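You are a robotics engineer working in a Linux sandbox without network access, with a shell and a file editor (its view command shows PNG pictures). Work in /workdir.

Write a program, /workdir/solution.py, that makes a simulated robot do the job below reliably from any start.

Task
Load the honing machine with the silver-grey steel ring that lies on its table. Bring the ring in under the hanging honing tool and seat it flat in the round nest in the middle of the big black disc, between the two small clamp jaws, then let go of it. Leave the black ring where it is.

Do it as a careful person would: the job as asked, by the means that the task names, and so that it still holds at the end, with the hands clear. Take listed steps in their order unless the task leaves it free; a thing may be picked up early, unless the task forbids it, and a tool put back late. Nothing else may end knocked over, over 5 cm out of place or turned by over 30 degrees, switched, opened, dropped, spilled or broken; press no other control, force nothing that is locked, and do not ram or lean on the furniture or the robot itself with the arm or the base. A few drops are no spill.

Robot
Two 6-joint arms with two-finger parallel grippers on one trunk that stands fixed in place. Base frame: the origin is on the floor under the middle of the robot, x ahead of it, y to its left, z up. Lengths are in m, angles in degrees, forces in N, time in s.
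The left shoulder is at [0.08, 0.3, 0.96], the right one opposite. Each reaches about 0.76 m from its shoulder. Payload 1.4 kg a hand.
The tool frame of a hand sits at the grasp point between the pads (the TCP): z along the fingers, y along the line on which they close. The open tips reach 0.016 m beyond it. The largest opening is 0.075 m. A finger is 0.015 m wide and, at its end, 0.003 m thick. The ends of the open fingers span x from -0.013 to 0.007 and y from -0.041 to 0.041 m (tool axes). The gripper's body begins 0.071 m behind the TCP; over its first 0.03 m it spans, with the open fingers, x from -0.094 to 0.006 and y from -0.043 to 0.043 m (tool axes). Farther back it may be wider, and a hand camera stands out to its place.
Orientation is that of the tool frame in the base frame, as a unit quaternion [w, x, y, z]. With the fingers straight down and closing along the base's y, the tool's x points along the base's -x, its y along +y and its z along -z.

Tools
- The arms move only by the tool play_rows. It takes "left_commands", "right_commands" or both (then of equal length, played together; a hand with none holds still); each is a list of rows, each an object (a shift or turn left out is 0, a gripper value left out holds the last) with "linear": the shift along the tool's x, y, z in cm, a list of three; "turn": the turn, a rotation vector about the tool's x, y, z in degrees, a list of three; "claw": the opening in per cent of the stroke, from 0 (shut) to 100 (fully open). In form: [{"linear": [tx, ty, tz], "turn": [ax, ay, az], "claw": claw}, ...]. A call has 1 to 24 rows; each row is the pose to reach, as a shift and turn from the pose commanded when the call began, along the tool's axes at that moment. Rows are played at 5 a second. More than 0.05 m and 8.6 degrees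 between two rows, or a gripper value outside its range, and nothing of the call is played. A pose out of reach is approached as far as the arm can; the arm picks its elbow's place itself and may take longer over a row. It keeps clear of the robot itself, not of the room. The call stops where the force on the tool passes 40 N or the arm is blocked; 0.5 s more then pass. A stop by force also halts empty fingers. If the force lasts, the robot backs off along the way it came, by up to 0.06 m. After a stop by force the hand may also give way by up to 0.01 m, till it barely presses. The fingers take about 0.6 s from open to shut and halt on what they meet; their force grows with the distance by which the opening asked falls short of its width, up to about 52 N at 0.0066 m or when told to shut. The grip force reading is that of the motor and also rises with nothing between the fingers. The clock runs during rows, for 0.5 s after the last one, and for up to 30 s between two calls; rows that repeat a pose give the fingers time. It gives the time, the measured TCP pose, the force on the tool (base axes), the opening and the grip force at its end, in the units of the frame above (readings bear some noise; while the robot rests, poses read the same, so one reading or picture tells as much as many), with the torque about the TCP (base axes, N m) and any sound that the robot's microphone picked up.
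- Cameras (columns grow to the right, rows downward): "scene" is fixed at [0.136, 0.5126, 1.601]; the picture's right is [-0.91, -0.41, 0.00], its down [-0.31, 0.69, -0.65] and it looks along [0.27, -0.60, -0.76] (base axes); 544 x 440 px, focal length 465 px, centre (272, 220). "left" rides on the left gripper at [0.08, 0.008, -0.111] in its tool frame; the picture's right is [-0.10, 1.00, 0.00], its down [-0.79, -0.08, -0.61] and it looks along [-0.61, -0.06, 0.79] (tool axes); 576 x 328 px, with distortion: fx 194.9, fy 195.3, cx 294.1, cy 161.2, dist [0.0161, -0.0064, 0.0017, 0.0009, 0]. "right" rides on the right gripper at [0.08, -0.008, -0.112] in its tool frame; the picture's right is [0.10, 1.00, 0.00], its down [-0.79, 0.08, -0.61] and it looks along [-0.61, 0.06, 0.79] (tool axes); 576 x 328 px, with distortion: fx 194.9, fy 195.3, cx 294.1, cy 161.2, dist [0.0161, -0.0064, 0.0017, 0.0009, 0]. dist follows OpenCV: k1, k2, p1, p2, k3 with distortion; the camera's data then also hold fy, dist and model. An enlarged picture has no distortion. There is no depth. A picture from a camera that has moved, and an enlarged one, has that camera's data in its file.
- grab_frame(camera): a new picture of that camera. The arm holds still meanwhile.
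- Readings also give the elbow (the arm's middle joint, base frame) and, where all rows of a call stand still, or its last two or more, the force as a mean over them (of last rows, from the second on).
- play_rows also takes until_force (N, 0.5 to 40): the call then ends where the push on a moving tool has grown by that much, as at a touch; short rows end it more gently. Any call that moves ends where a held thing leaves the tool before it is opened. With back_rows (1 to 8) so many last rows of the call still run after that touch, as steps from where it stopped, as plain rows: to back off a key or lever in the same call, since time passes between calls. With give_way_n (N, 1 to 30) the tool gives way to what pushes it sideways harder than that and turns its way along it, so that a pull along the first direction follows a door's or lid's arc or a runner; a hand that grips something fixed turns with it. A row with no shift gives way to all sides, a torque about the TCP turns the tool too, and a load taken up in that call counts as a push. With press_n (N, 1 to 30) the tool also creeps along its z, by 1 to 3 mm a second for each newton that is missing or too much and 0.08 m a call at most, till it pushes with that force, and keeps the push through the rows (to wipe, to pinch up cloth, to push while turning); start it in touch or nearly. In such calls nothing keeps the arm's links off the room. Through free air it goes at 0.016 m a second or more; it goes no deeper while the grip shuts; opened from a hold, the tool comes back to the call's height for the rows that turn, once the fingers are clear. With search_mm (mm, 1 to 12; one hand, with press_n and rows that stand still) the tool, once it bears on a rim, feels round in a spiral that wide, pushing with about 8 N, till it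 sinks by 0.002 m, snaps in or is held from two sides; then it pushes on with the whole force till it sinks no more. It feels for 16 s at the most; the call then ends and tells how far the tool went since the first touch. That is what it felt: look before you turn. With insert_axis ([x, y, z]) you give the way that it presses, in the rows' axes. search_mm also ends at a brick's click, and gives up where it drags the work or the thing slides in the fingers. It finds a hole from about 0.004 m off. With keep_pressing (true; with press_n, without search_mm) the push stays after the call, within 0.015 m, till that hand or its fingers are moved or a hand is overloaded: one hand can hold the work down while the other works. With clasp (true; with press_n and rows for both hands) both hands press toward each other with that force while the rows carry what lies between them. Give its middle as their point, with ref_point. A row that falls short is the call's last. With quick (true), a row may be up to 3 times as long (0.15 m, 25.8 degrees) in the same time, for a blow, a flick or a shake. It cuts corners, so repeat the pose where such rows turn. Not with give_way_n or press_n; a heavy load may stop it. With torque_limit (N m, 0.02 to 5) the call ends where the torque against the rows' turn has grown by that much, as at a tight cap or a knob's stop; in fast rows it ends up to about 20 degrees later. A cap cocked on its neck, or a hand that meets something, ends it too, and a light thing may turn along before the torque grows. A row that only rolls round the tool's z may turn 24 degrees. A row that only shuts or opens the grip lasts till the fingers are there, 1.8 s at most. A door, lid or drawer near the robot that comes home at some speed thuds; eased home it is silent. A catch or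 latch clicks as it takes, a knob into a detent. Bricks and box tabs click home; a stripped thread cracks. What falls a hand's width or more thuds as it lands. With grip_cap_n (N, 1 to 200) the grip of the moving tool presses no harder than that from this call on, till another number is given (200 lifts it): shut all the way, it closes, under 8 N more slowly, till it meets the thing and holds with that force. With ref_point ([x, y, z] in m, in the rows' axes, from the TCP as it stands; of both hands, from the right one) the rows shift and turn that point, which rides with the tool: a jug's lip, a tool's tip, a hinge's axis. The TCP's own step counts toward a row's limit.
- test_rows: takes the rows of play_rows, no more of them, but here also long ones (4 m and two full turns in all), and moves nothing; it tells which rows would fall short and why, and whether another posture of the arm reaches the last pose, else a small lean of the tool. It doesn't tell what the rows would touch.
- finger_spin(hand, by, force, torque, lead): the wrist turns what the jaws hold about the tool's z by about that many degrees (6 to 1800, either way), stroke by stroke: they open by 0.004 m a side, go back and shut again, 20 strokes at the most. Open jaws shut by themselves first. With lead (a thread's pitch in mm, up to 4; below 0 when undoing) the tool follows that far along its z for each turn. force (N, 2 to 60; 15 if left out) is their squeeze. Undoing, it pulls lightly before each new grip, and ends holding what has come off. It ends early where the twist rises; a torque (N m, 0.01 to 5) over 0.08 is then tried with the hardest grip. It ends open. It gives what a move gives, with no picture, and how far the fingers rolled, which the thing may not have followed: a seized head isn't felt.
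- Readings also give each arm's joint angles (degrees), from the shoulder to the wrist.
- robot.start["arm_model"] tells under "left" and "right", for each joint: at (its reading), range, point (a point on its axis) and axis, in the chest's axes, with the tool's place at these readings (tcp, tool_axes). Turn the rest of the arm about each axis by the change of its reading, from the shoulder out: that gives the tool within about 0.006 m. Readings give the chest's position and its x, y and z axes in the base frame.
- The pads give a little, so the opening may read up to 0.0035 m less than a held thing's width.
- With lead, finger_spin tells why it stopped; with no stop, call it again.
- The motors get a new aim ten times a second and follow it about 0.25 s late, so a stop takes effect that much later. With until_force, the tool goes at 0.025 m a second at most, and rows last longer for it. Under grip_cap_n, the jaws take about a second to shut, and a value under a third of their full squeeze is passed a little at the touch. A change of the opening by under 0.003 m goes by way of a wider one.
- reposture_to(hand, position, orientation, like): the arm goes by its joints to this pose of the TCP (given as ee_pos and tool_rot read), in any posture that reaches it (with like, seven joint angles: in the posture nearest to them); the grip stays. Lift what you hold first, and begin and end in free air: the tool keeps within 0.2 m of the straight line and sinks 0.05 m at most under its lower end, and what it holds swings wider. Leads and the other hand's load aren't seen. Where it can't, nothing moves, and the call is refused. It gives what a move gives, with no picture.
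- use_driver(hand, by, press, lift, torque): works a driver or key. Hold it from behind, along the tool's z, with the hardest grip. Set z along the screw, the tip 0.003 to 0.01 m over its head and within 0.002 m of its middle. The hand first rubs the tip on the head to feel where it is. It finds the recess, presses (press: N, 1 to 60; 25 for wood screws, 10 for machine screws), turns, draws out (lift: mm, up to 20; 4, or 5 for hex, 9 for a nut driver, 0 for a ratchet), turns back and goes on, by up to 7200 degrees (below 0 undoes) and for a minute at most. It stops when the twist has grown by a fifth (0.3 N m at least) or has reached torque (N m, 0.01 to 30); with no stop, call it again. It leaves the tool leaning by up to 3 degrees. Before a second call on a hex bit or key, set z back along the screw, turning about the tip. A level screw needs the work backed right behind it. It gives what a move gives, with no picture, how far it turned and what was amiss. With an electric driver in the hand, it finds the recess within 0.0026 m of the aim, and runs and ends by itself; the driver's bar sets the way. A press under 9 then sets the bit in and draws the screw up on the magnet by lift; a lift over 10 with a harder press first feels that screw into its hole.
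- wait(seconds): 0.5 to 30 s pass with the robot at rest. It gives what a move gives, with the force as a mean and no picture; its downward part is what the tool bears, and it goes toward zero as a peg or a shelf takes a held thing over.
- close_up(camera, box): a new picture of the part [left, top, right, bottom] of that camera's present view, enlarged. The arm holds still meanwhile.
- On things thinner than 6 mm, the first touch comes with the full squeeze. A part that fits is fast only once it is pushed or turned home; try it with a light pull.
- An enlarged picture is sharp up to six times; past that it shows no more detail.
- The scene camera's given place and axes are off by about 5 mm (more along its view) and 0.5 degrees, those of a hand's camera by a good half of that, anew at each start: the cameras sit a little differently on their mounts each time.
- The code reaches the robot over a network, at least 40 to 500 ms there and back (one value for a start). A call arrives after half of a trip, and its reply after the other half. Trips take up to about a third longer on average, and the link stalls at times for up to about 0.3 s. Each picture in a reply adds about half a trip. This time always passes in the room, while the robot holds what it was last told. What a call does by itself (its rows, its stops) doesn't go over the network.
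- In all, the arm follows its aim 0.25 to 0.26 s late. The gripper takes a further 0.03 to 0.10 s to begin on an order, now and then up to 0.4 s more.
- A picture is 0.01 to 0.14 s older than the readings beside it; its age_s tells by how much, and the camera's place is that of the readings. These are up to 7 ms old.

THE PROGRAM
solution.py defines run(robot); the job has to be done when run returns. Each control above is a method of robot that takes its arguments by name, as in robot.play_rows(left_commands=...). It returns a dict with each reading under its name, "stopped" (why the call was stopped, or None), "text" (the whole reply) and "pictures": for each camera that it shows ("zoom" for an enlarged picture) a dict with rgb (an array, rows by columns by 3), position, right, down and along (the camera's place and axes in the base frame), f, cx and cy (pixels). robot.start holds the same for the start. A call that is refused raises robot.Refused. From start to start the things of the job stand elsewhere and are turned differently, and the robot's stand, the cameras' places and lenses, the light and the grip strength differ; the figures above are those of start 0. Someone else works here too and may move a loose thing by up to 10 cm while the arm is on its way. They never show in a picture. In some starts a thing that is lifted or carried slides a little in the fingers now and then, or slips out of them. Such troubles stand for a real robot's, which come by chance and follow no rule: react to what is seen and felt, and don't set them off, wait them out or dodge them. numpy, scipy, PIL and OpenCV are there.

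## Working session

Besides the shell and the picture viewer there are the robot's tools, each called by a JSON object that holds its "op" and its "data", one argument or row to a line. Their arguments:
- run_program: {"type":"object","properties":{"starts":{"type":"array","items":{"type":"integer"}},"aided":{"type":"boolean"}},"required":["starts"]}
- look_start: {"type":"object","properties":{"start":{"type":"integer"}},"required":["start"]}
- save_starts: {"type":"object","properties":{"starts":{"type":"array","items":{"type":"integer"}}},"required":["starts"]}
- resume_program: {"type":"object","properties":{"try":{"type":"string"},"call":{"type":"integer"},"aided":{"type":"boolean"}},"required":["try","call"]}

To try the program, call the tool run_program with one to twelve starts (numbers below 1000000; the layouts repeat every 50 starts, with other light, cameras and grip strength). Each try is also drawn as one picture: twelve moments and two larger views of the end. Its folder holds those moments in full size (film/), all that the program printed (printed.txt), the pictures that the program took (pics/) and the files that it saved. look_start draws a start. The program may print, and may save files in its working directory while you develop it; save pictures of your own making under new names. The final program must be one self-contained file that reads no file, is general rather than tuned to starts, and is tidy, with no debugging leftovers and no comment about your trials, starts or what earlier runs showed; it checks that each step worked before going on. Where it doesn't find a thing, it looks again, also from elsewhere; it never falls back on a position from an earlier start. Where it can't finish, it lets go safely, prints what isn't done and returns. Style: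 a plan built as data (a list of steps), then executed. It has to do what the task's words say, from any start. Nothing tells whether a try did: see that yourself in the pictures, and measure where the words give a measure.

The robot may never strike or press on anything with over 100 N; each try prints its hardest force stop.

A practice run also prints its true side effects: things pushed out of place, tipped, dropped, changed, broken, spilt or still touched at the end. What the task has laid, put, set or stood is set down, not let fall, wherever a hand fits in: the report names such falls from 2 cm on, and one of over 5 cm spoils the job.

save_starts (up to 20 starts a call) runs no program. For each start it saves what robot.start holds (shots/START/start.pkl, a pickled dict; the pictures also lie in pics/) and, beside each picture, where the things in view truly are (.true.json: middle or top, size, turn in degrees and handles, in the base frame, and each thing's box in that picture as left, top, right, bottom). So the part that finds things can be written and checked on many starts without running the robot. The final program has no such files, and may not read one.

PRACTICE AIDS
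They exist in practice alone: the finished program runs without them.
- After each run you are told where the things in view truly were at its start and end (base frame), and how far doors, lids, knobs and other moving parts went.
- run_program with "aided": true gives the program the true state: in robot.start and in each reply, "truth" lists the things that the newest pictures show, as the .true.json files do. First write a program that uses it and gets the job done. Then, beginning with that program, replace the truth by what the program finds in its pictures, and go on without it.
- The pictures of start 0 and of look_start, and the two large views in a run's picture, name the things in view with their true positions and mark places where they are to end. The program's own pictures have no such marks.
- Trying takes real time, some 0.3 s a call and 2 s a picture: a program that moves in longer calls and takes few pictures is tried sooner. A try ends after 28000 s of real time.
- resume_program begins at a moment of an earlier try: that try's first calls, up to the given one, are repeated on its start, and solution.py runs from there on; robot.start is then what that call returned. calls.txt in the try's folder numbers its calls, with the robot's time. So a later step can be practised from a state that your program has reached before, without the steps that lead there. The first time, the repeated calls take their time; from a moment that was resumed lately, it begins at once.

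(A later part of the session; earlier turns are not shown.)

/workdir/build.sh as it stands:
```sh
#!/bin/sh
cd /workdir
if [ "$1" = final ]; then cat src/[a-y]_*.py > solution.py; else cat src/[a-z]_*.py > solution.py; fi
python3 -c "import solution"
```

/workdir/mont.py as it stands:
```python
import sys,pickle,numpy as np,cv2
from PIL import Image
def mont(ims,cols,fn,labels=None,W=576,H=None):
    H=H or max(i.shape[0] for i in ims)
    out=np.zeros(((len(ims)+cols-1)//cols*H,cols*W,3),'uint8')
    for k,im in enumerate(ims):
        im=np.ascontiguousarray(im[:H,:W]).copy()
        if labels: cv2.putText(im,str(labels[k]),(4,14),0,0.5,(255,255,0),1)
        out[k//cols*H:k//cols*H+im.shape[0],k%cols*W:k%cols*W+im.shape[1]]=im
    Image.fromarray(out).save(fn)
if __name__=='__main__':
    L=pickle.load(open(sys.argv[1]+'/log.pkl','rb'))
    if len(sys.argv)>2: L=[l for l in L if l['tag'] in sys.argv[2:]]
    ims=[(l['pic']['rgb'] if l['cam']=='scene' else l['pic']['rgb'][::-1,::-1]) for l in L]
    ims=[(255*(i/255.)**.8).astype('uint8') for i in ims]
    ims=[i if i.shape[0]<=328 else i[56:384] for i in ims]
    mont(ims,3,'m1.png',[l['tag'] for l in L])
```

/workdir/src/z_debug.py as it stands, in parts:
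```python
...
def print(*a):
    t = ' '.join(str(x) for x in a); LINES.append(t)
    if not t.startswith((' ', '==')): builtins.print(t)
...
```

{"op": "run_program", "data": {
  "starts": [4,6]
}}

```text
start 4: the program ran to its end; ended at 57 s after 31 calls; force stops 0; side effects: none; picture: runs/011_start4/film.png
truly, at the start (base frame, m): raw ring middle [0.426, -0.125, 0.871], turned 7.0 degrees; honing nest top [0.63, -0.03, 0.89], turned -90.0 degrees; master ring middle [0.46, 0.116, 0.871], turned -90.0 degrees; clamp jaw middle [0.63, -0.099, 0.909], slid to -0.0 (shut 0.0, open 0.022); clamp jaw middle [0.63, 0.039, 0.909], slid to -0.0 (shut 0.0, open 0.022)
truly, at the end (base frame, m): raw ring middle [0.629, -0.031, 0.901], turned -5.0 degrees; honing nest top [0.63, -0.03, 0.89], turned -90.0 degrees; master ring middle [0.46, 0.116, 0.871], turned -90.0 degrees; clamp jaw middle [0.63, -0.099, 0.909], slid to -0.0 (shut 0.0, open 0.022); clamp jaw middle [0.63, 0.039, 0.909], slid to -0.0 (shut 0.0, open 0.022); honing mandrel middle [0.63, -0.03, 1.196], turned to 0.0 degrees (shut 0.0, open 360.0)
truly, parts that move: clamp jaw slides from 0 (shut) to 22 (open) mm: -0 at the start, -0 to -0 on the way, -0 at the end; honing mandrel turns from 0 (shut) to 360 (open) degrees: 0 at the start, 0 to 0 on the way, 0 at the end

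start 6: the program ran to its end; ended at 35 s after 25 calls; force stops 0; side effects: raw ring is still touched; picture: runs/011_start6/film.png
truly, at the start (base frame, m): raw ring middle [0.52, -0.045, 0.871], turned -157.0 degrees; honing nest top [0.73, 0.02, 0.89], turned -90.0 degrees; master ring middle [0.526, 0.137, 0.871], turned -90.0 degrees; clamp jaw middle [0.73, 0.089, 0.909], slid to -0.0 (shut 0.0, open 0.022); clamp jaw middle [0.73, -0.049, 0.909], slid to -0.0 (shut 0.0, open 0.022)
truly, at the end (base frame, m): raw ring middle [0.638, 0.024, 0.92], turned -132.0 degrees; honing nest top [0.73, 0.02, 0.89], turned -90.0 degrees; clamp jaw middle [0.73, 0.089, 0.909], slid to -0.0 (shut 0.0, open 0.022); clamp jaw middle [0.73, -0.049, 0.909], slid to -0.0 (shut 0.0, open 0.022); master ring middle [0.526, 0.137, 0.871], turned -90.0 degrees; honing mandrel middle [0.73, 0.02, 1.196], turned to 0.0 degrees (shut 0.0, open 360.0)
truly, parts that move: clamp jaw slides from 0 (shut) to 22 (open) mm: -0 at the start, -0 to -0 on the way, -0 at the end; honing mandrel turns from 0 (shut) to 360 (open) degrees: 0 at the start, 0 to 0 on the way, 0 at the end
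centre the ring over the nest: the nest is not seen from close by
bring the ring before the nest: the ring is not where it was in the fingers
check the hold: the ring is not seen in the fingers
check the hold: the ring is not seen in the fingers
check the hold: the ring is not seen in the fingers
```

```bash
cd /workdir && ./build.sh
```

```text
(no output)
```

{"op": "run_program", "data": {
  "starts": [6,7,8,9,10,11,12,13,14,15],
  "aided": true
}}

```text
start 6: the program ran to its end; ended at 62 s after 40 calls; force stops 0; side effects: raw ring is still touched; picture: runs/012_start6/film.png
truly, at the start (base frame, m): raw ring middle [0.52, -0.045, 0.871], turned -157.0 degrees; honing nest top [0.73, 0.02, 0.89], turned -90.0 degrees; master ring middle [0.526, 0.137, 0.871], turned -90.0 degrees; clamp jaw middle [0.73, 0.089, 0.909], slid to -0.0 (shut 0.0, open 0.022); clamp jaw middle [0.73, -0.049, 0.909], slid to -0.0 (shut 0.0, open 0.022)
truly, at the end (base frame, m): raw ring middle [0.737, 0.019, 0.937], turned -148.0 degrees; honing nest top [0.73, 0.02, 0.89], turned -90.0 degrees; clamp jaw middle [0.73, 0.089, 0.909], slid to -0.0 (shut 0.0, open 0.022); clamp jaw middle [0.73, -0.049, 0.909], slid to -0.0 (shut 0.0, open 0.022); master ring middle [0.526, 0.137, 0.871], turned -90.0 degrees; honing mandrel middle [0.73, 0.02, 1.196], turned to 0.0 degrees (shut 0.0, open 360.0)
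truly, parts that move: clamp jaw slides from 0 (shut) to 22 (open) mm: -0 at the start, -0 to -0 on the way, -0 at the end; honing mandrel turns from 0 (shut) to 360 (open) degrees: 0 at the start, 0 to 0 on the way, 0 at the end
centre the ring over the nest: the nest is not seen from close by
bring the ring before the nest: the nest is not seen from close by
centre the ring over the nest: the nest is not seen from close by
bring the ring before the nest: the nest is not seen from close by
centre the ring over the nest: the nest is not seen from close by

start 7: the program ran to its end; ended at 48 s after 31 calls; force stops 0; side effects: none; picture: runs/012_start7/film.png
truly, at the start (base frame, m): raw ring middle [0.421, -0.128, 0.871], turned 87.0 degrees; honing nest top [0.63, -0.03, 0.89], turned -90.0 degrees; master ring middle [0.444, 0.087, 0.871], turned -90.0 degrees; clamp jaw middle [0.63, -0.099, 0.909], slid to -0.0 (shut 0.0, open 0.022); clamp jaw middle [0.63, 0.039, 0.909], slid to -0.0 (shut 0.0, open 0.022)
truly, at the end (base frame, m): raw ring middle [0.63, -0.031, 0.901], turned 75.0 degrees; honing nest top [0.63, -0.03, 0.89], turned -90.0 degrees; master ring middle [0.444, 0.087, 0.871], turned -90.0 degrees; clamp jaw middle [0.63, -0.099, 0.909], slid to -0.0 (shut 0.0, open 0.022); clamp jaw middle [0.63, 0.039, 0.909], slid to -0.0 (shut 0.0, open 0.022); honing mandrel middle [0.63, -0.03, 1.196], turned to 0.0 degrees (shut 0.0, open 360.0)
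truly, parts that move: clamp jaw slides from 0 (shut) to 22 (open) mm: -0 at the start, -0 to -0 on the way, -0 at the end; honing mandrel turns from 0 (shut) to 360 (open) degrees: 0 at the start, 0 to 0 on the way, 0 at the end

start 8: the program crashed; ended at 73 s after 47 calls; force stops 0; side effects: none; picture: runs/012_start8/film.png
truly, at the start (base frame, m): raw ring middle [0.467, -0.096, 0.871], turned -90.0 degrees; honing nest top [0.68, -0.03, 0.89], turned -90.0 degrees; master ring middle [0.51, 0.087, 0.871], turned -90.0 degrees; clamp jaw middle [0.68, -0.099, 0.909], slid to -0.0 (shut 0.0, open 0.022); clamp jaw middle [0.68, 0.039, 0.909], slid to -0.0 (shut 0.0, open 0.022)
truly, at the end (base frame, m): raw ring middle [0.561, -0.073, 0.883], turned -105.0 degrees; honing nest top [0.68, -0.03, 0.89], turned -90.0 degrees; clamp jaw middle [0.68, -0.099, 0.909], slid to -0.0 (shut 0.0, open 0.022); master ring middle [0.51, 0.087, 0.871], turned -90.0 degrees; clamp jaw middle [0.68, 0.039, 0.909], slid to -0.0 (shut 0.0, open 0.022); honing mandrel middle [0.68, -0.03, 1.196], turned to 0.0 degrees (shut 0.0, open 360.0)
truly, parts that move: clamp jaw slides from 0 (shut) to 22 (open) mm: -0 at the start, -0 to -0 on the way, -0 at the end; honing mandrel turns from 0 (shut) to 360 (open) degrees: 0 at the start, 0 to 0 on the way, 0 at the end
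bring the ring before the nest: the ring has left the fingers
grip the ring: the fingers missed the ring
grip the ring: the fingers missed the ring
Traceback (most recent call last):
  File "solution.py", line 903, in run
    try: _run(Spy(robot))
         ~~~~^^^^^^^^^^^^
  File "solution.py", line 816, in run
    PLAN[index].action(job)
    ~~~~~~~~~~~~~~~~~~^^^^^
  File "solution.py", line 894, in f
    r = step.action(job)
  File "solution.py", line 673, in survey
    self.go(arm.pose.shifted([-0.08 if x > -0.1 else 0, 0, 0.09 - z]), load=0, touching=True)
    ~~~~~~~^^^^^^^^^^^^^^^^^^^^^^^^^^^^^^^^^^^^^^^^^^^^^^^^^^^^^^^^^^^^^^^^^^^^^^^^^^^^^^^^^^
  File "solution.py", line 622, in go
    self.check(self.arm.move(goal, **how))
               ~~~~~~~~~~~~~^^^^^^^^^^^^^
  File "solution.py", line 496, in move
    return self.follow(path[1:], load, touching)
           ~~~~~~~~~~~^^^^^^^^^^^^^^^^^^^^^^^^^^
  File "solution.py", line 875, in follow
    r = _follow(self, path, load, touching); goal = self.forward(path[-1])[0]
  File "solution.py", line 483, in follow
    stopped = self.play(aims + aims[-1:] * 2)
  File "solution.py", line 467, in play
    reply = self.robot.play_rows(**{f"{self.side}_commands": rows})
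  File "solution.py", line 855, in g
    o = f(**kw); s.note(o)
Refused: row 1 steps farther than a row can; nothing moved

start 9: the program ran to its end; ended at 50 s after 35 calls; force stops 0; side effects: none; picture: runs/012_start9/film.png
truly, at the start (base frame, m): raw ring middle [0.472, -0.065, 0.871], turned 138.0 degrees; honing nest top [0.68, 0.02, 0.89], turned -90.0 degrees; master ring middle [0.51, 0.154, 0.871], turned -90.0 degrees; clamp jaw middle [0.68, 0.089, 0.909], slid to -0.0 (shut 0.0, open 0.022); clamp jaw middle [0.68, -0.049, 0.909], slid to -0.0 (shut 0.0, open 0.022)
truly, at the end (base frame, m): raw ring middle [0.679, 0.022, 0.901], turned 166.0 degrees; honing nest top [0.68, 0.02, 0.89], turned -90.0 degrees; master ring middle [0.51, 0.154, 0.871], turned -90.0 degrees; clamp jaw middle [0.68, 0.089, 0.909], slid to -0.0 (shut 0.0, open 0.022); clamp jaw middle [0.68, -0.049, 0.909], slid to -0.0 (shut 0.0, open 0.022); honing mandrel middle [0.68, 0.02, 1.196], turned to 0.0 degrees (shut 0.0, open 360.0)
truly, parts that move: clamp jaw slides from 0 (shut) to 22 (open) mm: -0 at the start, -0 to -0 on the way, -0 at the end; honing mandrel turns from 0 (shut) to 360 (open) degrees: 0 at the start, 0 to 0 on the way, 0 at the end

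start 10: the program ran to its end; ended at 49 s after 28 calls; force stops 0; side effects: none; picture: runs/012_start10/film.png
truly, at the start (base frame, m): raw ring middle [0.472, -0.057, 0.871], turned -65.0 degrees; honing nest top [0.68, 0.02, 0.89], turned -90.0 degrees; master ring middle [0.474, 0.137, 0.871], turned -90.0 degrees; clamp jaw middle [0.68, 0.089, 0.909], slid to -0.0 (shut 0.0, open 0.022); clamp jaw middle [0.68, -0.049, 0.909], slid to -0.0 (shut 0.0, open 0.022)
truly, at the end (base frame, m): raw ring middle [0.679, 0.021, 0.901], turned -46.0 degrees; honing nest top [0.68, 0.02, 0.89], turned -90.0 degrees; master ring middle [0.474, 0.137, 0.871], turned -90.0 degrees; clamp jaw middle [0.68, 0.089, 0.909], slid to -0.0 (shut 0.0, open 0.022); clamp jaw middle [0.68, -0.049, 0.909], slid to -0.0 (shut 0.0, open 0.022); honing mandrel middle [0.68, 0.02, 1.196], turned to 0.0 degrees (shut 0.0, open 360.0)
truly, parts that move: clamp jaw slides from 0 (shut) to 22 (open) mm: -0 at the start, -0 to -0 on the way, -0 at the end; honing mandrel turns from 0 (shut) to 360 (open) degrees: 0 at the start, 0 to 0 on the way, 0 at the end

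start 11: the program ran to its end; ended at 61 s after 36 calls; force stops 0; side effects: none; picture: runs/012_start11/film.png
truly, at the start (base frame, m): raw ring middle [0.517, -0.044, 0.871], turned 15.0 degrees; honing nest top [0.73, 0.02, 0.89], turned -90.0 degrees; master ring middle [0.56, 0.177, 0.871], turned -90.0 degrees; clamp jaw middle [0.73, 0.089, 0.909], slid to -0.0 (shut 0.0, open 0.022); clamp jaw middle [0.73, -0.049, 0.909], slid to -0.0 (shut 0.0, open 0.022)
truly, at the end (base frame, m): raw ring middle [0.731, 0.019, 0.901], turned 19.0 degrees; honing nest top [0.73, 0.02, 0.89], turned -90.0 degrees; master ring middle [0.56, 0.177, 0.871], turned -90.0 degrees; clamp jaw middle [0.73, 0.089, 0.909], slid to -0.0 (shut 0.0, open 0.022); clamp jaw middle [0.73, -0.049, 0.909], slid to -0.0 (shut 0.0, open 0.022); honing mandrel middle [0.73, 0.02, 1.196], turned to 0.0 degrees (shut 0.0, open 360.0)
truly, parts that move: clamp jaw slides from 0 (shut) to 22 (open) mm: -0 at the start, -0 to -0 on the way, -0 at the end; honing mandrel turns from 0 (shut) to 360 (open) degrees: 0 at the start, 0 to 0 on the way, 0 at the end
line up with the ring: the ring is no longer where it was

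start 12: the program ran to its end; ended at 50 s after 31 calls; force stops 0; side effects: none; picture: runs/012_start12/film.png
truly, at the start (base frame, m): raw ring middle [0.521, 0.004, 0.871], turned -40.0 degrees; honing nest top [0.73, 0.07, 0.89], turned -90.0 degrees; master ring middle [0.56, 0.226, 0.871], turned -90.0 degrees; clamp jaw middle [0.73, 0.139, 0.909], slid to -0.0 (shut 0.0, open 0.022); clamp jaw middle [0.73, 0.001, 0.909], slid to -0.0 (shut 0.0, open 0.022)
truly, at the end (base frame, m): raw ring middle [0.731, 0.069, 0.901], turned -20.0 degrees; honing nest top [0.73, 0.07, 0.89], turned -90.0 degrees; master ring middle [0.56, 0.226, 0.871], turned -90.0 degrees; clamp jaw middle [0.73, 0.139, 0.909], slid to -0.0 (shut 0.0, open 0.022); clamp jaw middle [0.73, 0.001, 0.909], slid to -0.0 (shut 0.0, open 0.022); honing mandrel middle [0.73, 0.07, 1.196], turned to 0.0 degrees (shut 0.0, open 360.0)
truly, parts that move: clamp jaw slides from 0 (shut) to 22 (open) mm: -0 at the start, -0 to -0 on the way, -0 at the end; honing mandrel turns from 0 (shut) to 360 (open) degrees: 0 at the start, 0 to 0 on the way, 0 at the end

start 13: the program ran to its end; ended at 43 s after 28 calls; force stops 0; side effects: raw ring is still touched; picture: runs/012_start13/film.png
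truly, at the start (base frame, m): raw ring middle [0.515, -0.027, 0.871], turned 62.0 degrees; honing nest top [0.73, 0.02, 0.89], turned -90.0 degrees; master ring middle [0.533, 0.137, 0.871], turned -90.0 degrees; clamp jaw middle [0.73, 0.089, 0.909], slid to -0.0 (shut 0.0, open 0.022); clamp jaw middle [0.73, -0.049, 0.909], slid to -0.0 (shut 0.0, open 0.022)
truly, at the end (base frame, m): raw ring middle [0.619, 0.025, 0.899], turned 85.0 degrees; honing nest top [0.73, 0.02, 0.89], turned -90.0 degrees; clamp jaw middle [0.73, 0.089, 0.909], slid to -0.0 (shut 0.0, open 0.022); master ring middle [0.533, 0.137, 0.871], turned -90.0 degrees; clamp jaw middle [0.73, -0.049, 0.909], slid to -0.0 (shut 0.0, open 0.022); honing mandrel middle [0.73, 0.02, 1.196], turned to 0.0 degrees (shut 0.0, open 360.0)
truly, parts that move: clamp jaw slides from 0 (shut) to 22 (open) mm: -0 at the start, -0 to -0 on the way, -0 at the end; honing mandrel turns from 0 (shut) to 360 (open) degrees: 0 at the start, 0 to 0 on the way, 0 at the end
centre the ring over the nest: the nest is not seen from close by
bring the ring before the nest: the nest is not seen from close by
centre the ring over the nest: the nest is not seen from close by
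bring the ring before the nest: the ring is not where it was in the fingers
check the hold: the ring is not seen in the fingers

start 14: the program ran to its end; ended at 59 s after 32 calls; force stops 0; side effects: none; picture: runs/012_start14/film.png
truly, at the start (base frame, m): raw ring middle [0.456, 0.031, 0.871], turned -86.0 degrees; honing nest top [0.68, 0.07, 0.89], turned -90.0 degrees; master ring middle [0.473, 0.187, 0.871], turned -90.0 degrees; clamp jaw middle [0.68, 0.139, 0.909], slid to -0.0 (shut 0.0, open 0.022); clamp jaw middle [0.68, 0.001, 0.909], slid to -0.0 (shut 0.0, open 0.022)
truly, at the end (base frame, m): raw ring middle [0.678, 0.071, 0.901], turned -78.0 degrees; honing nest top [0.68, 0.07, 0.89], turned -90.0 degrees; master ring middle [0.473, 0.187, 0.871], turned -90.0 degrees; clamp jaw middle [0.68, 0.139, 0.909], slid to -0.0 (shut 0.0, open 0.022); clamp jaw middle [0.68, 0.001, 0.909], slid to -0.0 (shut 0.0, open 0.022); honing mandrel middle [0.68, 0.07, 1.196], turned to 0.0 degrees (shut 0.0, open 360.0)
truly, parts that move: clamp jaw slides from 0 (shut) to 22 (open) mm: -0 at the start, -0 to -0 on the way, -0 at the end; honing mandrel turns from 0 (shut) to 360 (open) degrees: 0 at the start, 0 to 0 on the way, 0 at the end

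start 15: the program ran to its end; ended at 57 s after 31 calls; force stops 0; side effects: none; picture: runs/012_start15/film.png
truly, at the start (base frame, m): raw ring middle [0.5, -0.09, 0.871], turned 165.0 degrees; honing nest top [0.73, -0.03, 0.89], turned -90.0 degrees; master ring middle [0.525, 0.087, 0.871], turned -90.0 degrees; clamp jaw middle [0.73, -0.099, 0.909], slid to -0.0 (shut 0.0, open 0.022); clamp jaw middle [0.73, 0.039, 0.909], slid to -0.0 (shut 0.0, open 0.022)
truly, at the end (base frame, m): raw ring middle [0.731, -0.03, 0.901], turned 176.0 degrees; honing nest top [0.73, -0.03, 0.89], turned -90.0 degrees; master ring middle [0.525, 0.087, 0.871], turned -90.0 degrees; clamp jaw middle [0.73, -0.099, 0.909], slid to -0.0 (shut 0.0, open 0.022); clamp jaw middle [0.73, 0.039, 0.909], slid to -0.0 (shut 0.0, open 0.022); honing mandrel middle [0.73, -0.03, 1.196], turned to 0.0 degrees (shut 0.0, open 360.0)
truly, parts that move: clamp jaw slides from 0 (shut) to 22 (open) mm: -0 at the start, -0 to -0 on the way, -0 at the end; honing mandrel turns from 0 (shut) to 360 (open) degrees: 0 at the start, 0 to 0 on the way, 0 at the end
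```

```bash
cd /workdir && grep -v "      bright" runs/012_start6/debug.txt | sed 's/  */ /g' | sed -n '/== line up/,$p' | cut -c1-260 | head -70; python3 mont.py runs/012_start6 "check the hold" "bring the ring before " "centre the ring over t"
```

```text
== line up with the ring t 6.4 call 6
 #7 t11.7 miss [-1.2 -0.6 -1.5] hand [-242.5 -47.4 52.1] [-26.3 64.8 -0.1] ask [ 4. 4.1 9. -9. -7. -9. ] got [ 4. 4.1 9. -9. -7.2 -9. ] lag [ 0.2 0.5 0.6 -0.6 -0.1 -0.3] elb 105.2 w 75.1 L0 TRUE ring [-210. -65. -30.] tilt 0
 fit RING sup 0.66 moved [ 3. -4.3 -2.2] turned [-1.4 -1.7 0. ] in-machine [-209.4 -66.1 -31.8]
 #9 t13.7 miss [ 0.8 -1.2 1.2] hand [-229.5 -54.2 29.3] [-26.3 67.4 -0.7] ask [-0.2 5.8 -0.2 -8.1 -0. -0.2] got [-0.2 5.8 -0.3 -8.3 -0.2 -0.1] lag [-0.1 0.5 -0.3 -0.4 -0.1 -0.3] elb 104.9 w 75.1 L0 TRUE ring [-210. -65. -30.] tilt 0
 fit RING sup 0.55 moved [1.5 2.6 0. ] turned [-0.1 -0. -0. ] in-machine [-210.8 -59.1 -29.6]
 grip [-26.1 65. 0. ] [ 0. 0. 11.5]
== grip the ring t 13.7 call 10
 #11 t15.9 miss [-2.4 -0.9 -1.2] hand [-226.4 -55.1 -8.1] [-26.2 67.1 -0.6] ask [-0.6 5.3 0.9 -6. -0.4 -0.3] got [-0.5 5.1 1.5 -6.3 -0.4 -0.2] lag [-0.2 0.8 0.1 -0.2 -0.1 -0.4] elb 106.4 w 75.1 L0 TRUE ring [-210. -65. -30.] tilt 0
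 #12 t17.3 miss [-1.9 0.2 -0.7] hand [-225.3 -54.5 -7.6] [-26.3 66.9 -0.6] ask [-0.1 0.2 -0.6 0.3 0. -0.1] got [-0.1 0. -0.3 0.5 -0.1 -0.1] lag [-0.1 0.9 -0.9 0.5 0.2 -0.3] elb 106.1 w 75.1 L0 TRUE ring [-210. -65. -30.] tilt 0
 #13 t18.8 miss [2.8 0.8 3.2] hand [-221.1 -56.8 -3.7] [-25.9 67.8 -0.5] ask [ 0. 0.2 -0.3 -0.2 0.1 0. ] got [ 0. 0.3 -1. -0.2 0.5 -0.1] lag [ 0. 0.7 -0. -0.4 0.2 -0. ] elb 105.1 w 75.1 L0 TRUE ring [-210. -65. -30.] tilt 0
 #14 t20.1 miss [-0.5 -1.1 -1.4] hand [-224.9 -56.4 -8.3] [-26.2 67.2 -0.7] ask [ 0. -0.1 0.7 -0. -0.4 0.1] got [ 0.1 0. 1. -0.4 -0.4 0.1] lag [ 0. 0.4 0.3 0.3 -0.2 0.4] elb 106.1 w 75.1 L0 TRUE ring [-210. -65. -30.] tilt 0
== lift the ring t 21.8 call 15
 #16 t23.6 miss [0.2 0.4 0.6] hand [-224.6 -56. -7.6] [-26.3 67.5 -0.9] ask [0. 0. 0. 0. 0. 0.] got [-0.1 0. 0.2 -0.4 0. 0.1] lag [ 0.1 0.1 -0.1 0.6 0. -0. ] elb 106.2 w 59.6 L0.9 TRUE ring [-210. -65. -30.] tilt 0
 #17 t25.6 miss [-1.3 -0.8 -4.3] hand [-226.1 -55.9 26.4] [-26.5 67. -0.7] ask [ 0. -4.8 -2.5 7.1 -0.2 -0.1] got [ 0.1 -4.4 -2.5 7.3 -0.4 -0.2] lag [ 0. -0.9 -0.6 0.5 0.2 -0.1] elb 103.7 w 59.6 L1.0 TRUE ring [-211. -65. 3.] tilt 1
== check the hold t 25.6 call 17
 fit RING sup 0.69 moved [-2.3 -0.3 -0.4] turned [ 0.5 0.6 -0. ] in-machine [-215.5 -61.7 5.2]
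 held tip [0.7 0.2 9.9] [-0. 65.7 -0.2] merit -6.8 seat [ 0. 0. -22.2]
== bring the ring before the nest t 25.6 call 18
 #19 t29.4 miss [-0.7 1.8 2.5] hand [-106.3 3.5 46. ] [-6.6 65.6 -0.1] ask [-8.8 9. -9. 9. 9. 5.5] got [-9. 9. -9. 9. 9. 5.4] lag [ 0. 0.7 -0.3 0.1 0.5 0.5] elb 71.6 w 59.6 L1.0 TRUE ring [-92. -2. 22.] tilt 2
 fit RING sup 0.67 moved [ 1.3 0.2 -0.1] turned [-0.1 -0.1 0. ] in-machine [-93.6 2.2 24.4]
 fit NEST sup 0.71 moved [-1.3 3. 4.5] turned [-0.5 -1.6 0. ] in-machine [-1.3 3. 4.5]
 SEEN ring [-91.8 -1. 22.5] tilt [ 1.6 -0.4] tip [-0.5 -0.2 10. ] [-0. 65.6 -0.1] TRUE ring [-92. -2. 22.] tilt 2
 held tip [-0.5 -0.2 10. ] [-0. 65.6 -0.1] merit -4.1 seat [ 0. 0. -8.8]
== bring the ring under the tool t 29.4 call 20
 #21 t33.7 miss [ -2.2 -0.2 -10.9] hand [-13.8 2. 29.3] [-8.9 66.1 -0.2] ask [-4.8 9. -9. 9. -6.2 -4. ] got [-4.8 9. -9. 9. -6.1 -3.9] lag [-0.1 -1.3 2. -1.8 -0.2 -0.3] elb 19.5 w 59.6 L1.0 TRUE ring [ 4. -4. 35.] tilt 4
== centre the ring over the nest t 33.7 call 21
 fit RING sup 0.63 moved [-0.5 0.2 -1.4] turned [0.6 0.7 0. ] in-machine [-1.4 0.3 6.4]
 fit NEST sup 0.30 moved [-1.9 -2.5 6.1] turned [-0.4 -0.1 0. ] in-machine [-1.9 -2.5 6.1]
 fit NEST sup 0.31 moved [-1.9 -2.5 6.1] turned [-0.4 -0.1 0. ] in-machine [-1.9 -2.5 6.1]
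 fit NEST sup 0.23 moved [ -6.1 0.1 -10.3] turned [-0.3 -0.2 0. ] in-machine [ -6.1 0.1 -10.3]
centre the ring over the nest: the nest is not seen from close by
== bring the ring before the nest t 33.7 call 22
 #23 t37.0 miss [ 4.6 17.9 0.9] hand [-96.1 15. 45.7] [-0.2 69.7 -1.6] ask [ 6. -9. 9. -9. 9. 6.2] got [ 4.7 -9. 9. -9. 9. 6.1] lag [ 1.5 -1.3 -1.4 5.2 -0.9 0.5] elb 77.7 w 59.5 L1.0 TRUE ring [-94. 25. 1.] tilt 1
 fit RING sup 0.61 moved [-2.8 -0.7 -2.2] turned [ 0.1 -0.2 0. ] in-machine [-85. 13.9 21.4]
 fit NEST sup 0.45 moved [ 3.5 -2.2 -17.3] turned [0.6 3.1 0. ] in-machine [ 3.5 -2.2 -17.3]
 fit NEST sup 0.49 moved [ 7.6 18.9 -17.6] turned [0.1 5. 0. ] in-machine [ 7.6 18.9 -17.6]
 fit NEST sup 0.51 moved [ -0.5 -10.1 -17.1] turned [-0.2 5.4 0. ] in-machine [ -0.5 -10.1 -17.1]
bring the ring before the nest: the nest is not seen from close by
== bring the ring before the nest t 37.0 call 24
 #25 t39.5 miss [ 0.9 -4.3 4.6] hand [-105.6 -3.2 51.5] [-3.4 66.2 -1.2] ask [ 1.1 0.3 -3.9 7.2 -1.7 0.1] got [ 1.3 0.1 -4.5 7.9 -2.2 0.3] lag [ 0.1 0.2 -0.4 0.4 -0.1 0.3] elb 73.2 w 59.5 L1.0 TRUE ring [-93. -3. 30.] tilt 1
 fit RING sup 0.65 moved [3.1 0.5 3.9] turned [-0.6 -0.7 0. ] in-machine [-93. -4.1 30.5]
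 fit NEST sup 0.70 moved [-0.8 -1.9 0.3] turned [0.2 0. 0. ] in-machine [-0.8 -1.9 0.3]
 SEEN ring [-92.2 -2. 30.1] tilt [-0.7 1.3] tip [-0. -0.3 9.6] [ 0. 65.4 -0.1] TRUE ring [-93. -3. 30.] tilt 1
 held tip [-0. -0.3 9.6] [ 0. 65.4 -0.1] merit -4.6 seat [ 0. 0. -8.9]
== bring the ring under the tool t 39.5 call 26
 #27 t41.7 miss [ 0.2 -3.4 10. ] hand [-98.8 -2.2 52.1] [-3.8 66.8 -1.8] ask [-0.6 1.8 -1.1 -0.8 -0.7 -0.3] got [-0.4 1. -1.5 -0.3 -0.8 -0.3] lag [-0.3 0.9 -0.4 -0.8 -0.3 -0.2] elb 71.7 w 59.5 L1.0 TRUE ring [-88. -7. 31.] tilt 2
 #28 t43.1 miss [-0.8 -1.3 5.2] hand [-98.8 0.1 47.3] [-3.5 66.5 -1.6] ask [-0.2 0.8 0.4 -0.5 0.1 -0. ] got [-0.2 0.1 0.6 -0.4 0. 0. ] lag [-0.2 1.2 0.2 -0.6 0.1 -0.2] elb 72.3 w 59.5 L1.0 TRUE ring [-88. -4. 27.] tilt 2
 #29 t44.5 miss [-0.4 -0.2 4.2] hand [-98. 0.9 46.3] [-3.3 66.6 -1.5] ask [-0. 0.7 -0.2 -0.1 0.1 -0. ] got [ 0. 0.3 0. -0.2 0.1 0. ] lag [-0.3 1.1 -0.9 -0.5 0.3 -0.2] elb 72.3 w 59.5 L1.0 TRUE ring [-87. -4. 25.] tilt 2
 #30 t48.0 miss [0.8 0.7 2.5] hand [-10.3 1.6 42.4] [-9. 67.8 -0.9] ask [-5.2 9. -9. 9. -9. -6.3] got [-5.3 9. -9. 9. -9. -6.2] lag [-0.2 -1.3 4.2 -2.1 -0.4 -0.3] elb 17.0 w 59.5 L1.0 TRUE ring [ 6. -7. 42.] tilt 5
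== centre the ring over the nest t 48.0 call 30
 fit RING sup 0.70 moved [-0.6 0. -2.9] turned [ 0.2 0.4 -0. ] in-machine [ 2.1 -0.4 18.7]
 fit NEST sup 0.26 moved [ 7.1 -0.6 -3.2] turned [-0.3 0.4 0. ] in-machine [ 7.1 -0.6 -3.2]
 fit NEST sup 0.29 moved [ 5.8 4.9 -9.1] turned [0.6 1.6 0. ] in-machine [ 5.8 4.9 -9.1]
 fit NEST sup 0.23 moved [ 6.7 7.9 -1.9] turned [ 0.9 -1.2 0. ] in-machine [ 6.7 7.9 -1.9]
centre the ring over the nest: the nest is not seen from close by
== bring the ring before the nest t 48.0 call 31
 #32 t51.3 miss [ 2.2 17.2 -4.3] hand [-97.7 15.1 41.8] [-0.3 68.5 -0.9] ask [ 6.2 -9. 9. -9. 9. 6.3] got [ 4.9 -9. 9. -9. 9. 6.2] lag [ 1.4 -1.3 -1.8 4.6 -1. 0.4] elb 76.4 w 59.5 L1.0 TRUE ring [-94. 21. 1.] tilt 1
 fit RING sup 0.64 moved [-4.1 -4.1 -2.1] turned [0.5 1.1 0. ] in-machine [-89. 10.9 16.1]
 fit NEST sup 0.43 moved [ 14.4 2.5 -13.9] turned [-0.2 2.3 0. ] in-machine [ 14.4 2.5 -13.9]
 fit NEST sup 0.42 moved [-10.5 -6.2 -24.2] turned [0.7 1.9 0. ] in-machine [-10.5 -6.2 -24.2]
 fit NEST sup 0.44 moved [ -7.6 -8. -25.7] turned [1.8 2.9 0. ] in-machine [ -7.6 -8. -25.7]
bring the ring before the nest: the nest is not seen from close by
== bring the ring before the nest t 51.3 call 33
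 #34 t53.6 miss [ 0.1 -6.2 2.7] hand [-105.5 -1.1 50.6] [-3.4 66.8 -0.8] ask [ 0.7 -0.5 -1.8 3.5 -1.7 -0.3] got [ 1.1 -0.7 -2.2 4.1 -2.1 -0.4] lag [-0.1 -0.9 -0.7 0.5 -0.2 -0.1] elb 74.2 w 59.5 L1.0 TRUE ring [-94. -5. 29.] tilt 1
 fit RING sup 0.52 moved [0.8 1.5 4.7] turned [-0.2 -1.9 0. ] in-machine [-96.9 -4.1 29.4]
 fit NEST sup 0.70 moved [1.1 2.2 0.5] turned [-0. -0.1 0. ] in-machine [1.1 2.2 0.5]
 SEEN ring [-98. -6.4 29.1] tilt [-1.7 0.2] tip [4.1 2.3 9.7] [-0. 65. -0.7] TRUE ring [-94. -5. 29.] tilt 1
 held tip [4.1 2.3 9.7] [-0. 65. -0.7] merit -3.7 seat [ 0. 0. -17.6]
== bring the ring under the tool t 53.6 call 35
 #36 t55.7 miss [ 0.3 -0.5 11.1] hand [-93.4 2.4 53.3] [-3.3 67.6 -1.5] ask [-1.3 2.5 -2.5 -0.3 -1. -0.6] got [-1.3 1.5 -2.5 -0.2 -1. -0.3] lag [-0.1 1.1 -0.9 -0.2 -0.5 -0.6] elb 71.7 w 59.5 L1.0 TRUE ring [-81. 1. 33.] tilt 2
```

View /workdir/m1.png

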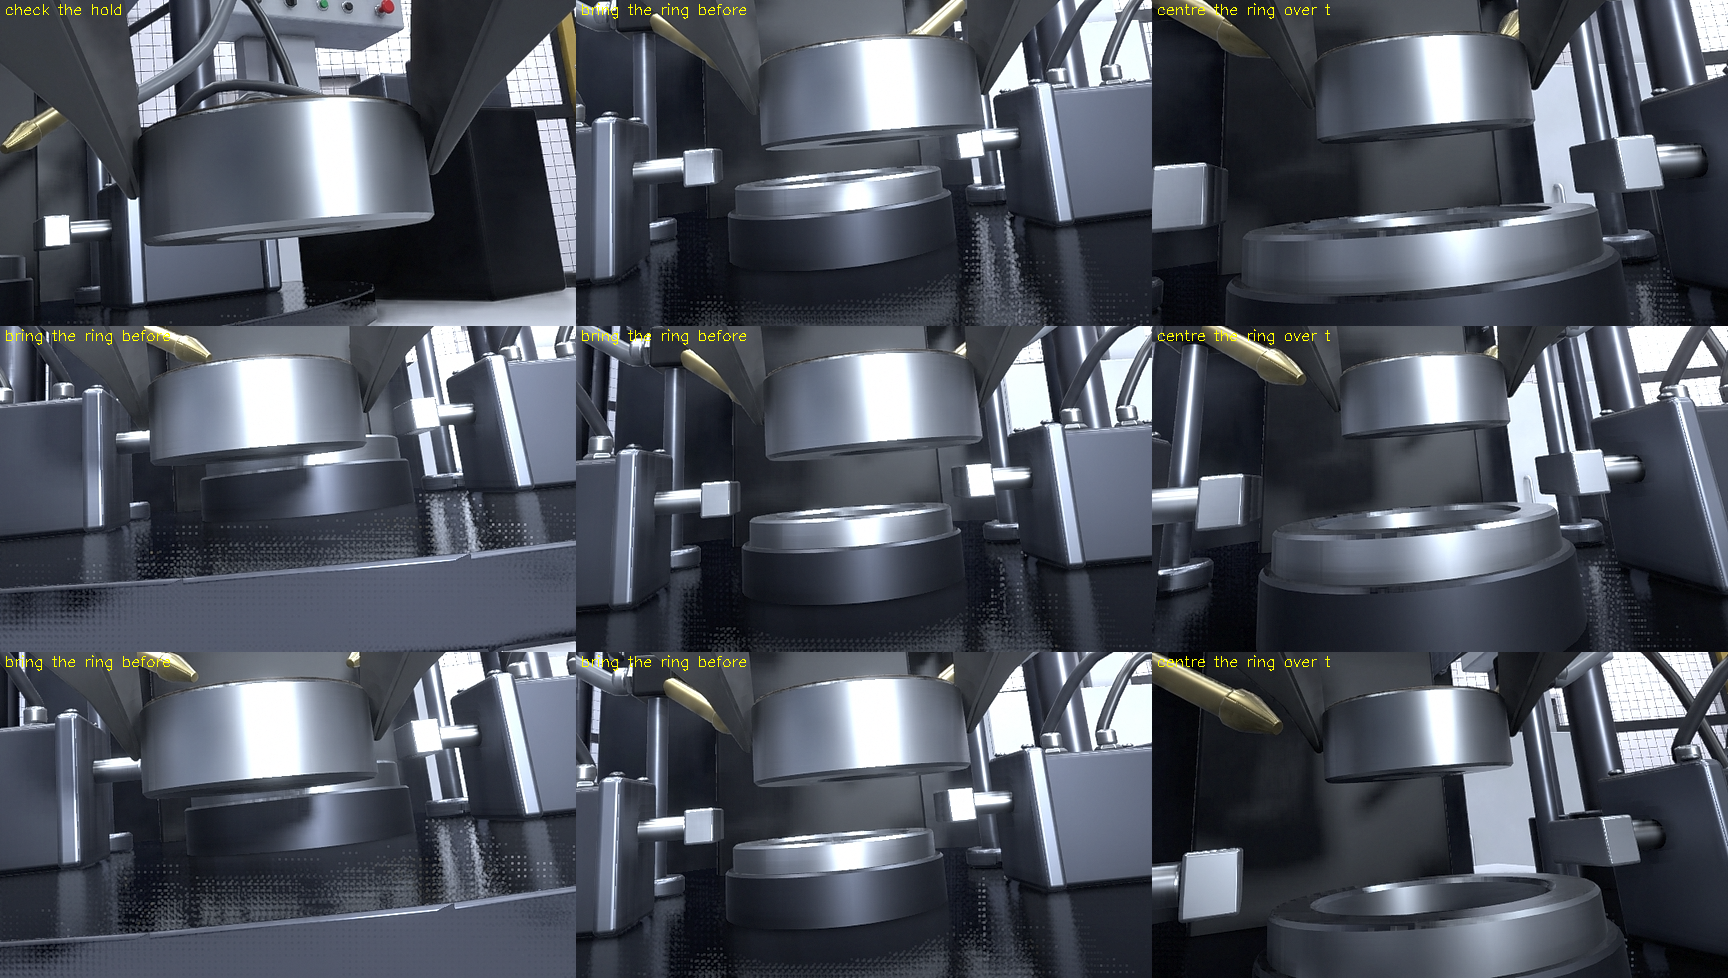

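View /workdir/runs/012_start6/film.png

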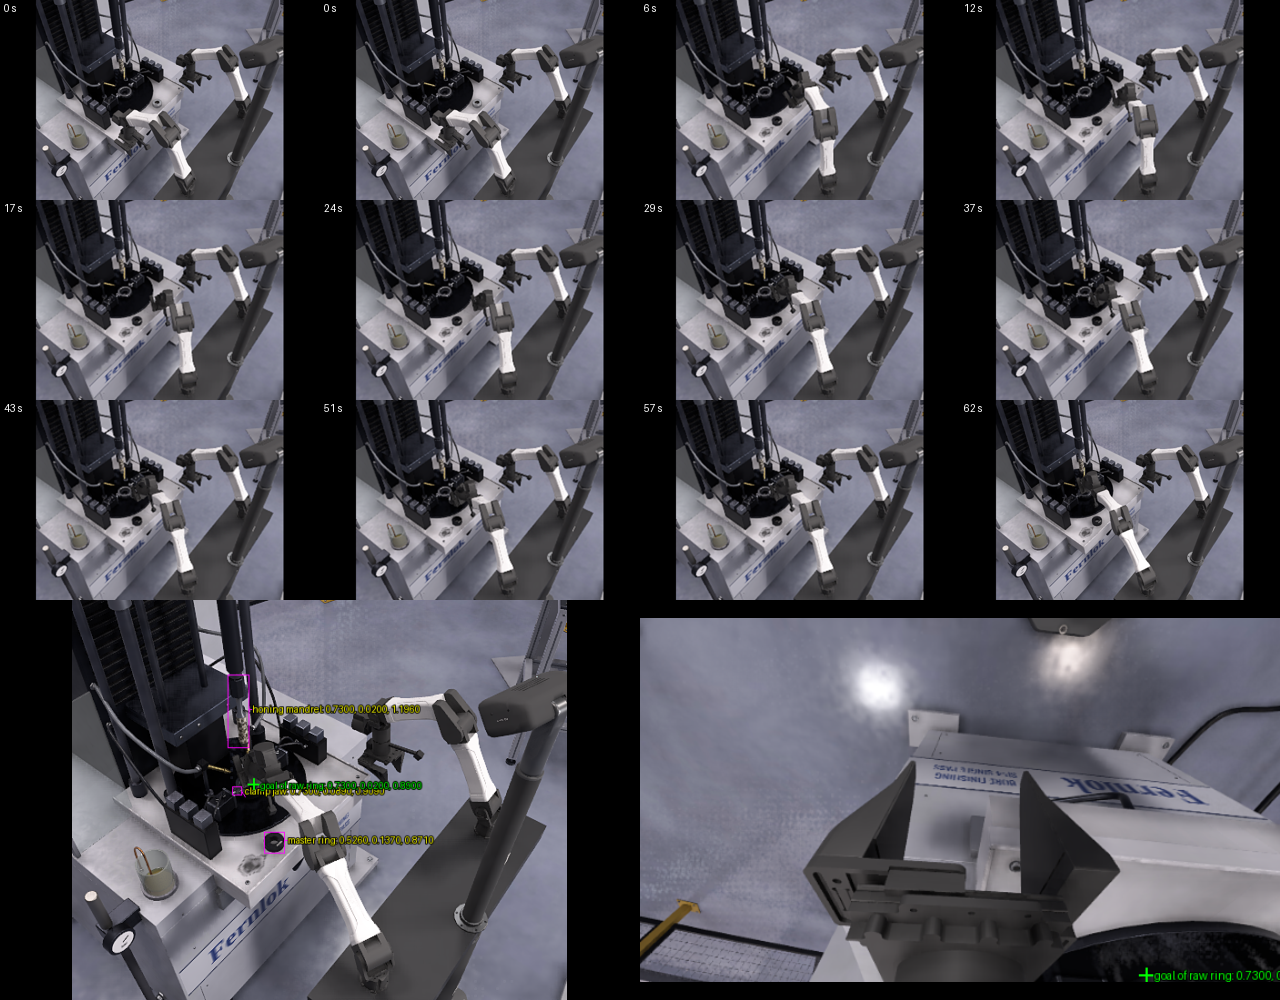

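```bash
cd /workdir && sed -n 17,28p runs/012_start6/calls.txt | cut -c1-300; for s in 11 12 13 15; do echo start $s; grep -v "      fit\|      bright" runs/012_start$s/debug.txt | sed 's/  */ /g' | sed -n '/== bring the ring before/,/== lower/p' | cut -c1-250 | head -9; done
```

```text
17 25.6 s play_rows
18 25.8 s close_up
19 29.4 s play_rows
20 29.5 s close_up
21 33.7 s play_rows
22 33.8 s close_up
23 37.0 s play_rows
24 37.2 s close_up
25 39.5 s play_rows
26 39.6 s close_up
27 41.7 s play_rows
28 43.1 s play_rows
start 11
== bring the ring before the nest t 36.5 call 23
 #24 t40.5 miss [ 0.6 -1.7 3.3] hand [-108.6 -1.6 47.8] [-2.6 67.1 -0.7] ask [-7.7 9. -9. 9. 9. 7.9] got [-7.6 9. -9. 9. 9. 8.1] lag [-0.3 0.9 -0.7 0.6 0.3 0. ] elb 72.8 w 59.3 L1.0 TRUE ring [-95. -7. 23.] tilt 1
 SEEN ring [-94.8 -6.4 23.1] tilt [1.4 0.8] tip [-1. -0.7 11.3] [-0. 66.8 -0. ] TRUE ring [-95. -7. 23.] tilt 1
 held tip [-1. -0.7 11.3] [-0. 66.8 -0. ] merit -2.8 seat [ 0.4 2. -22.3]
== bring the ring under the tool t 40.5 call 25
 #26 t45.0 miss [-1.1 -0.7 2.7] hand [-12.3 3.5 44.5] [-22.3 66.3 -0. ] ask [-9. 9. -9. 9. -9. -9.] got [-9. 9. -9. 9. -9. -9.] lag [-0.3 1.3 -1. 0.2 -0.5 -0.6] elb 24.6 w 59.3 L1.0 TRUE ring [ 0. -1. 21.] tilt 1
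== centre the ring over the nest t 45.0 call 26
 SEEN ring [ 0.4 -0.7 20.7] tilt [ 0.3 -0.9] tip [-1.2 -0.6 10.2] [-0. 66.6 -0.1] TRUE ring [ 0. -1. 21.] tilt 1
== lower the ring into the nest t 45.0 call 27
start 12
== bring the ring before the nest t 21.9 call 15
 #16 t25.8 miss [-1. 1.2 4.6] hand [-103.2 1.5 52.1] [-2.2 64.3 -0. ] ask [-8.3 9. -9. 9. 9. 6.9] got [-8.3 9. -9. 9. 9. 6.7] lag [-0.2 1.1 -1. 1. 0.1 0.4] elb 78.5 w 59.0 L1.0 TRUE ring [-89. -9. 25.] tilt 1
 SEEN ring [-89.2 -7.8 25.3] tilt [-0.2 0.1] tip [ 3.1 0. 13.1] [-0. 63. -0.2] TRUE ring [-89. -9. 25.] tilt 1
 held tip [ 3.1 0. 13.1] [-0. 63. -0.2] merit 7.0 seat [ 0. 0. -3.9]
== bring the ring under the tool t 25.8 call 17
 #18 t28.1 miss [ 0. -0.1 1.8] hand [-93.7 0.4 48. ] [-2.2 63.4 -0.2] ask [-1. 0.3 0.6 -1. -0.8 -0.5] got [-1. 0.1 0.8 -1.3 -0.9 -0.6] lag [-0.2 0.9 0.2 -0.1 -0.4 -0.3] elb 79.3 w 59.0 L1.0 TRUE ring [-85. -1. 23.] tilt 0
 #19 t31.7 miss [-0.1 -0.1 3.6] hand [-8. 0.3 47.6] [-3.9 64.5 -0.6] ask [-4.3 9. -9. 9. -5.2 -2.8] got [-4.2 9. -9. 9. -5.1 -2.9] lag [-0.3 0.9 -0.3 0.3 -0.5 -0.2] elb 40.6 w 59.0 L1.0 TRUE ring [ 1. -2. 22.] tilt 1
== centre the ring over the nest t 31.7 call 19
 SEEN ring [ 0.7 -2.3 21.8] tilt [-1.1 0.8] tip [ 2.8 0. 13.2] [-0. 63.1 -0.1] TRUE ring [ 1. -2. 22.] tilt 1
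start 13
== bring the ring before the nest t 21.2 call 15
 #16 t24.9 miss [ 0. -0. 2.7] hand [-105.4 0.6 47.3] [-7. 66.7 0.2] ask [-7.3 9. -9. 9. 9. 5.7] got [-7.4 9. -9. 9. 9. 5.4] lag [-0.1 0.7 -0.6 0.6 0.4 0.5] elb 69.9 w 59.1 L1.0 TRUE ring [-91. -9. 23.] tilt 1
 SEEN ring [-92.1 -6.7 22.8] tilt [0.5 0.3] tip [ 1.2 -0.6 11.3] [ 0. 66.2 0.3] TRUE ring [-91. -9. 23.] tilt 1
 held tip [ 1.2 -0.6 11.3] [ 0. 66.2 0.3] merit -5.5 seat [ 0. 0. -22.3]
== bring the ring under the tool t 24.9 call 17
 #18 t29.2 miss [-2.8 0.1 -7. ] hand [-12.1 4.3 34.5] [-22.2 66.6 0.2] ask [-8.5 9. -9. 9. -9. -9. ] got [-8.4 9. -9. 9. -9. -9. ] lag [-0.2 0.8 -1.6 0.1 -0.4 -0.4] elb 23.1 w 59.1 L1.0 TRUE ring [ 5. -4. 43.] tilt 4
== centre the ring over the nest t 29.2 call 18
centre the ring over the nest: the nest is not seen from close by
== bring the ring before the nest t 29.2 call 19
start 15
== bring the ring before the nest t 24.6 call 15
 #16 t29.2 miss [0.4 1. 5.2] hand [-104.7 -0.6 51. ] [ 5. 65.2 0.5] ask [-3.2 9. -9. 9. -2.4 -1.5] got [-3.1 9. -9. 9. -2.2 -1.4] lag [-0.3 0.9 -0.5 0.6 -0.3 -0.4] elb 76.5 w 59.3 L1.0 TRUE ring [-90. -3. 25.] tilt 1
 SEEN ring [-92.3 -1.4 24.7] tilt [0.3 0.7] tip [ 2.5 -0.1 11.9] [-0. 64.7 0.5] TRUE ring [-90. -3. 25.] tilt 1
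 held tip [ 2.5 -0.1 11.9] [-0. 64.7 0.5] merit 0.7 seat [ 0. 0. 17.3]
== bring the ring under the tool t 29.2 call 17
 #18 t32.0 miss [0. 0.1 1.7] hand [-94.5 -0.7 46.4] [ 5. 64.5 -0.2] ask [-0.3 1.8 -2.3 0.5 -0.3 -0.1] got [-0.2 1.8 -2.5 0.4 0. -0.2] lag [-0.3 0.7 -0.4 0.4 -0.5 -0.2] elb 74.0 w 59.3 L1.0 TRUE ring [-83. -2. 23.] tilt 1
 #19 t35.6 miss [0.1 0.2 3.6] hand [-8.3 -2.5 46. ] [17.2 66.7 0.7] ask [-7.1 9. -9. 9. -9. -8.2] got [-7. 9. -9. 9. -9. -8.1] lag [-0.3 1.1 -0.9 1. -0.6 -0.3] elb 36.8 w 59.3 L1.0 TRUE ring [ 4. -1. 16.] tilt 1
== centre the ring over the nest t 35.6 call 19
 SEEN ring [ 3.7 -1.4 16.4] tilt [-1.1 -0.7] tip [ 0.7 0.2 17. ] [-0. 65.1 0.4] TRUE ring [ 4. -1. 16.] tilt 1
```

```bash
cd /workdir && cat > solution.py <<'EOF'
import numpy as np
def show(o, tag):
    r=[t for t in o.get('truth') or [] if t['name']=='raw ring']
    print(tag, o.get('t'), o.get('left_ee_pos'), o.get('left_joint angles'), o.get('left_wrist_force'), o.get('left_torque'), o.get('left_elbow'), r[0]['centre'] if r else None)
def run(robot):
    print(robot.start['text'][:1500])
    show(robot.start,'start')
    for k in range(4):
        show(robot.wait(seconds=0.5),'wait')
        o=robot.grab_frame(camera='left'); show(o,'grab'); print(o['pictures']['left']['position'])
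    for k in range(3):
        o=robot.play_rows(left_commands=[{'linear':[0,0,0]}]*3); show(o,'still')
    for k in range(6):
        o=robot.play_rows(left_commands=[{'linear':[-0.2,0,-0.45]}]*5); show(o,'back')
    print(o['text'][:1500])
EOF
```

```text
(no output)
```

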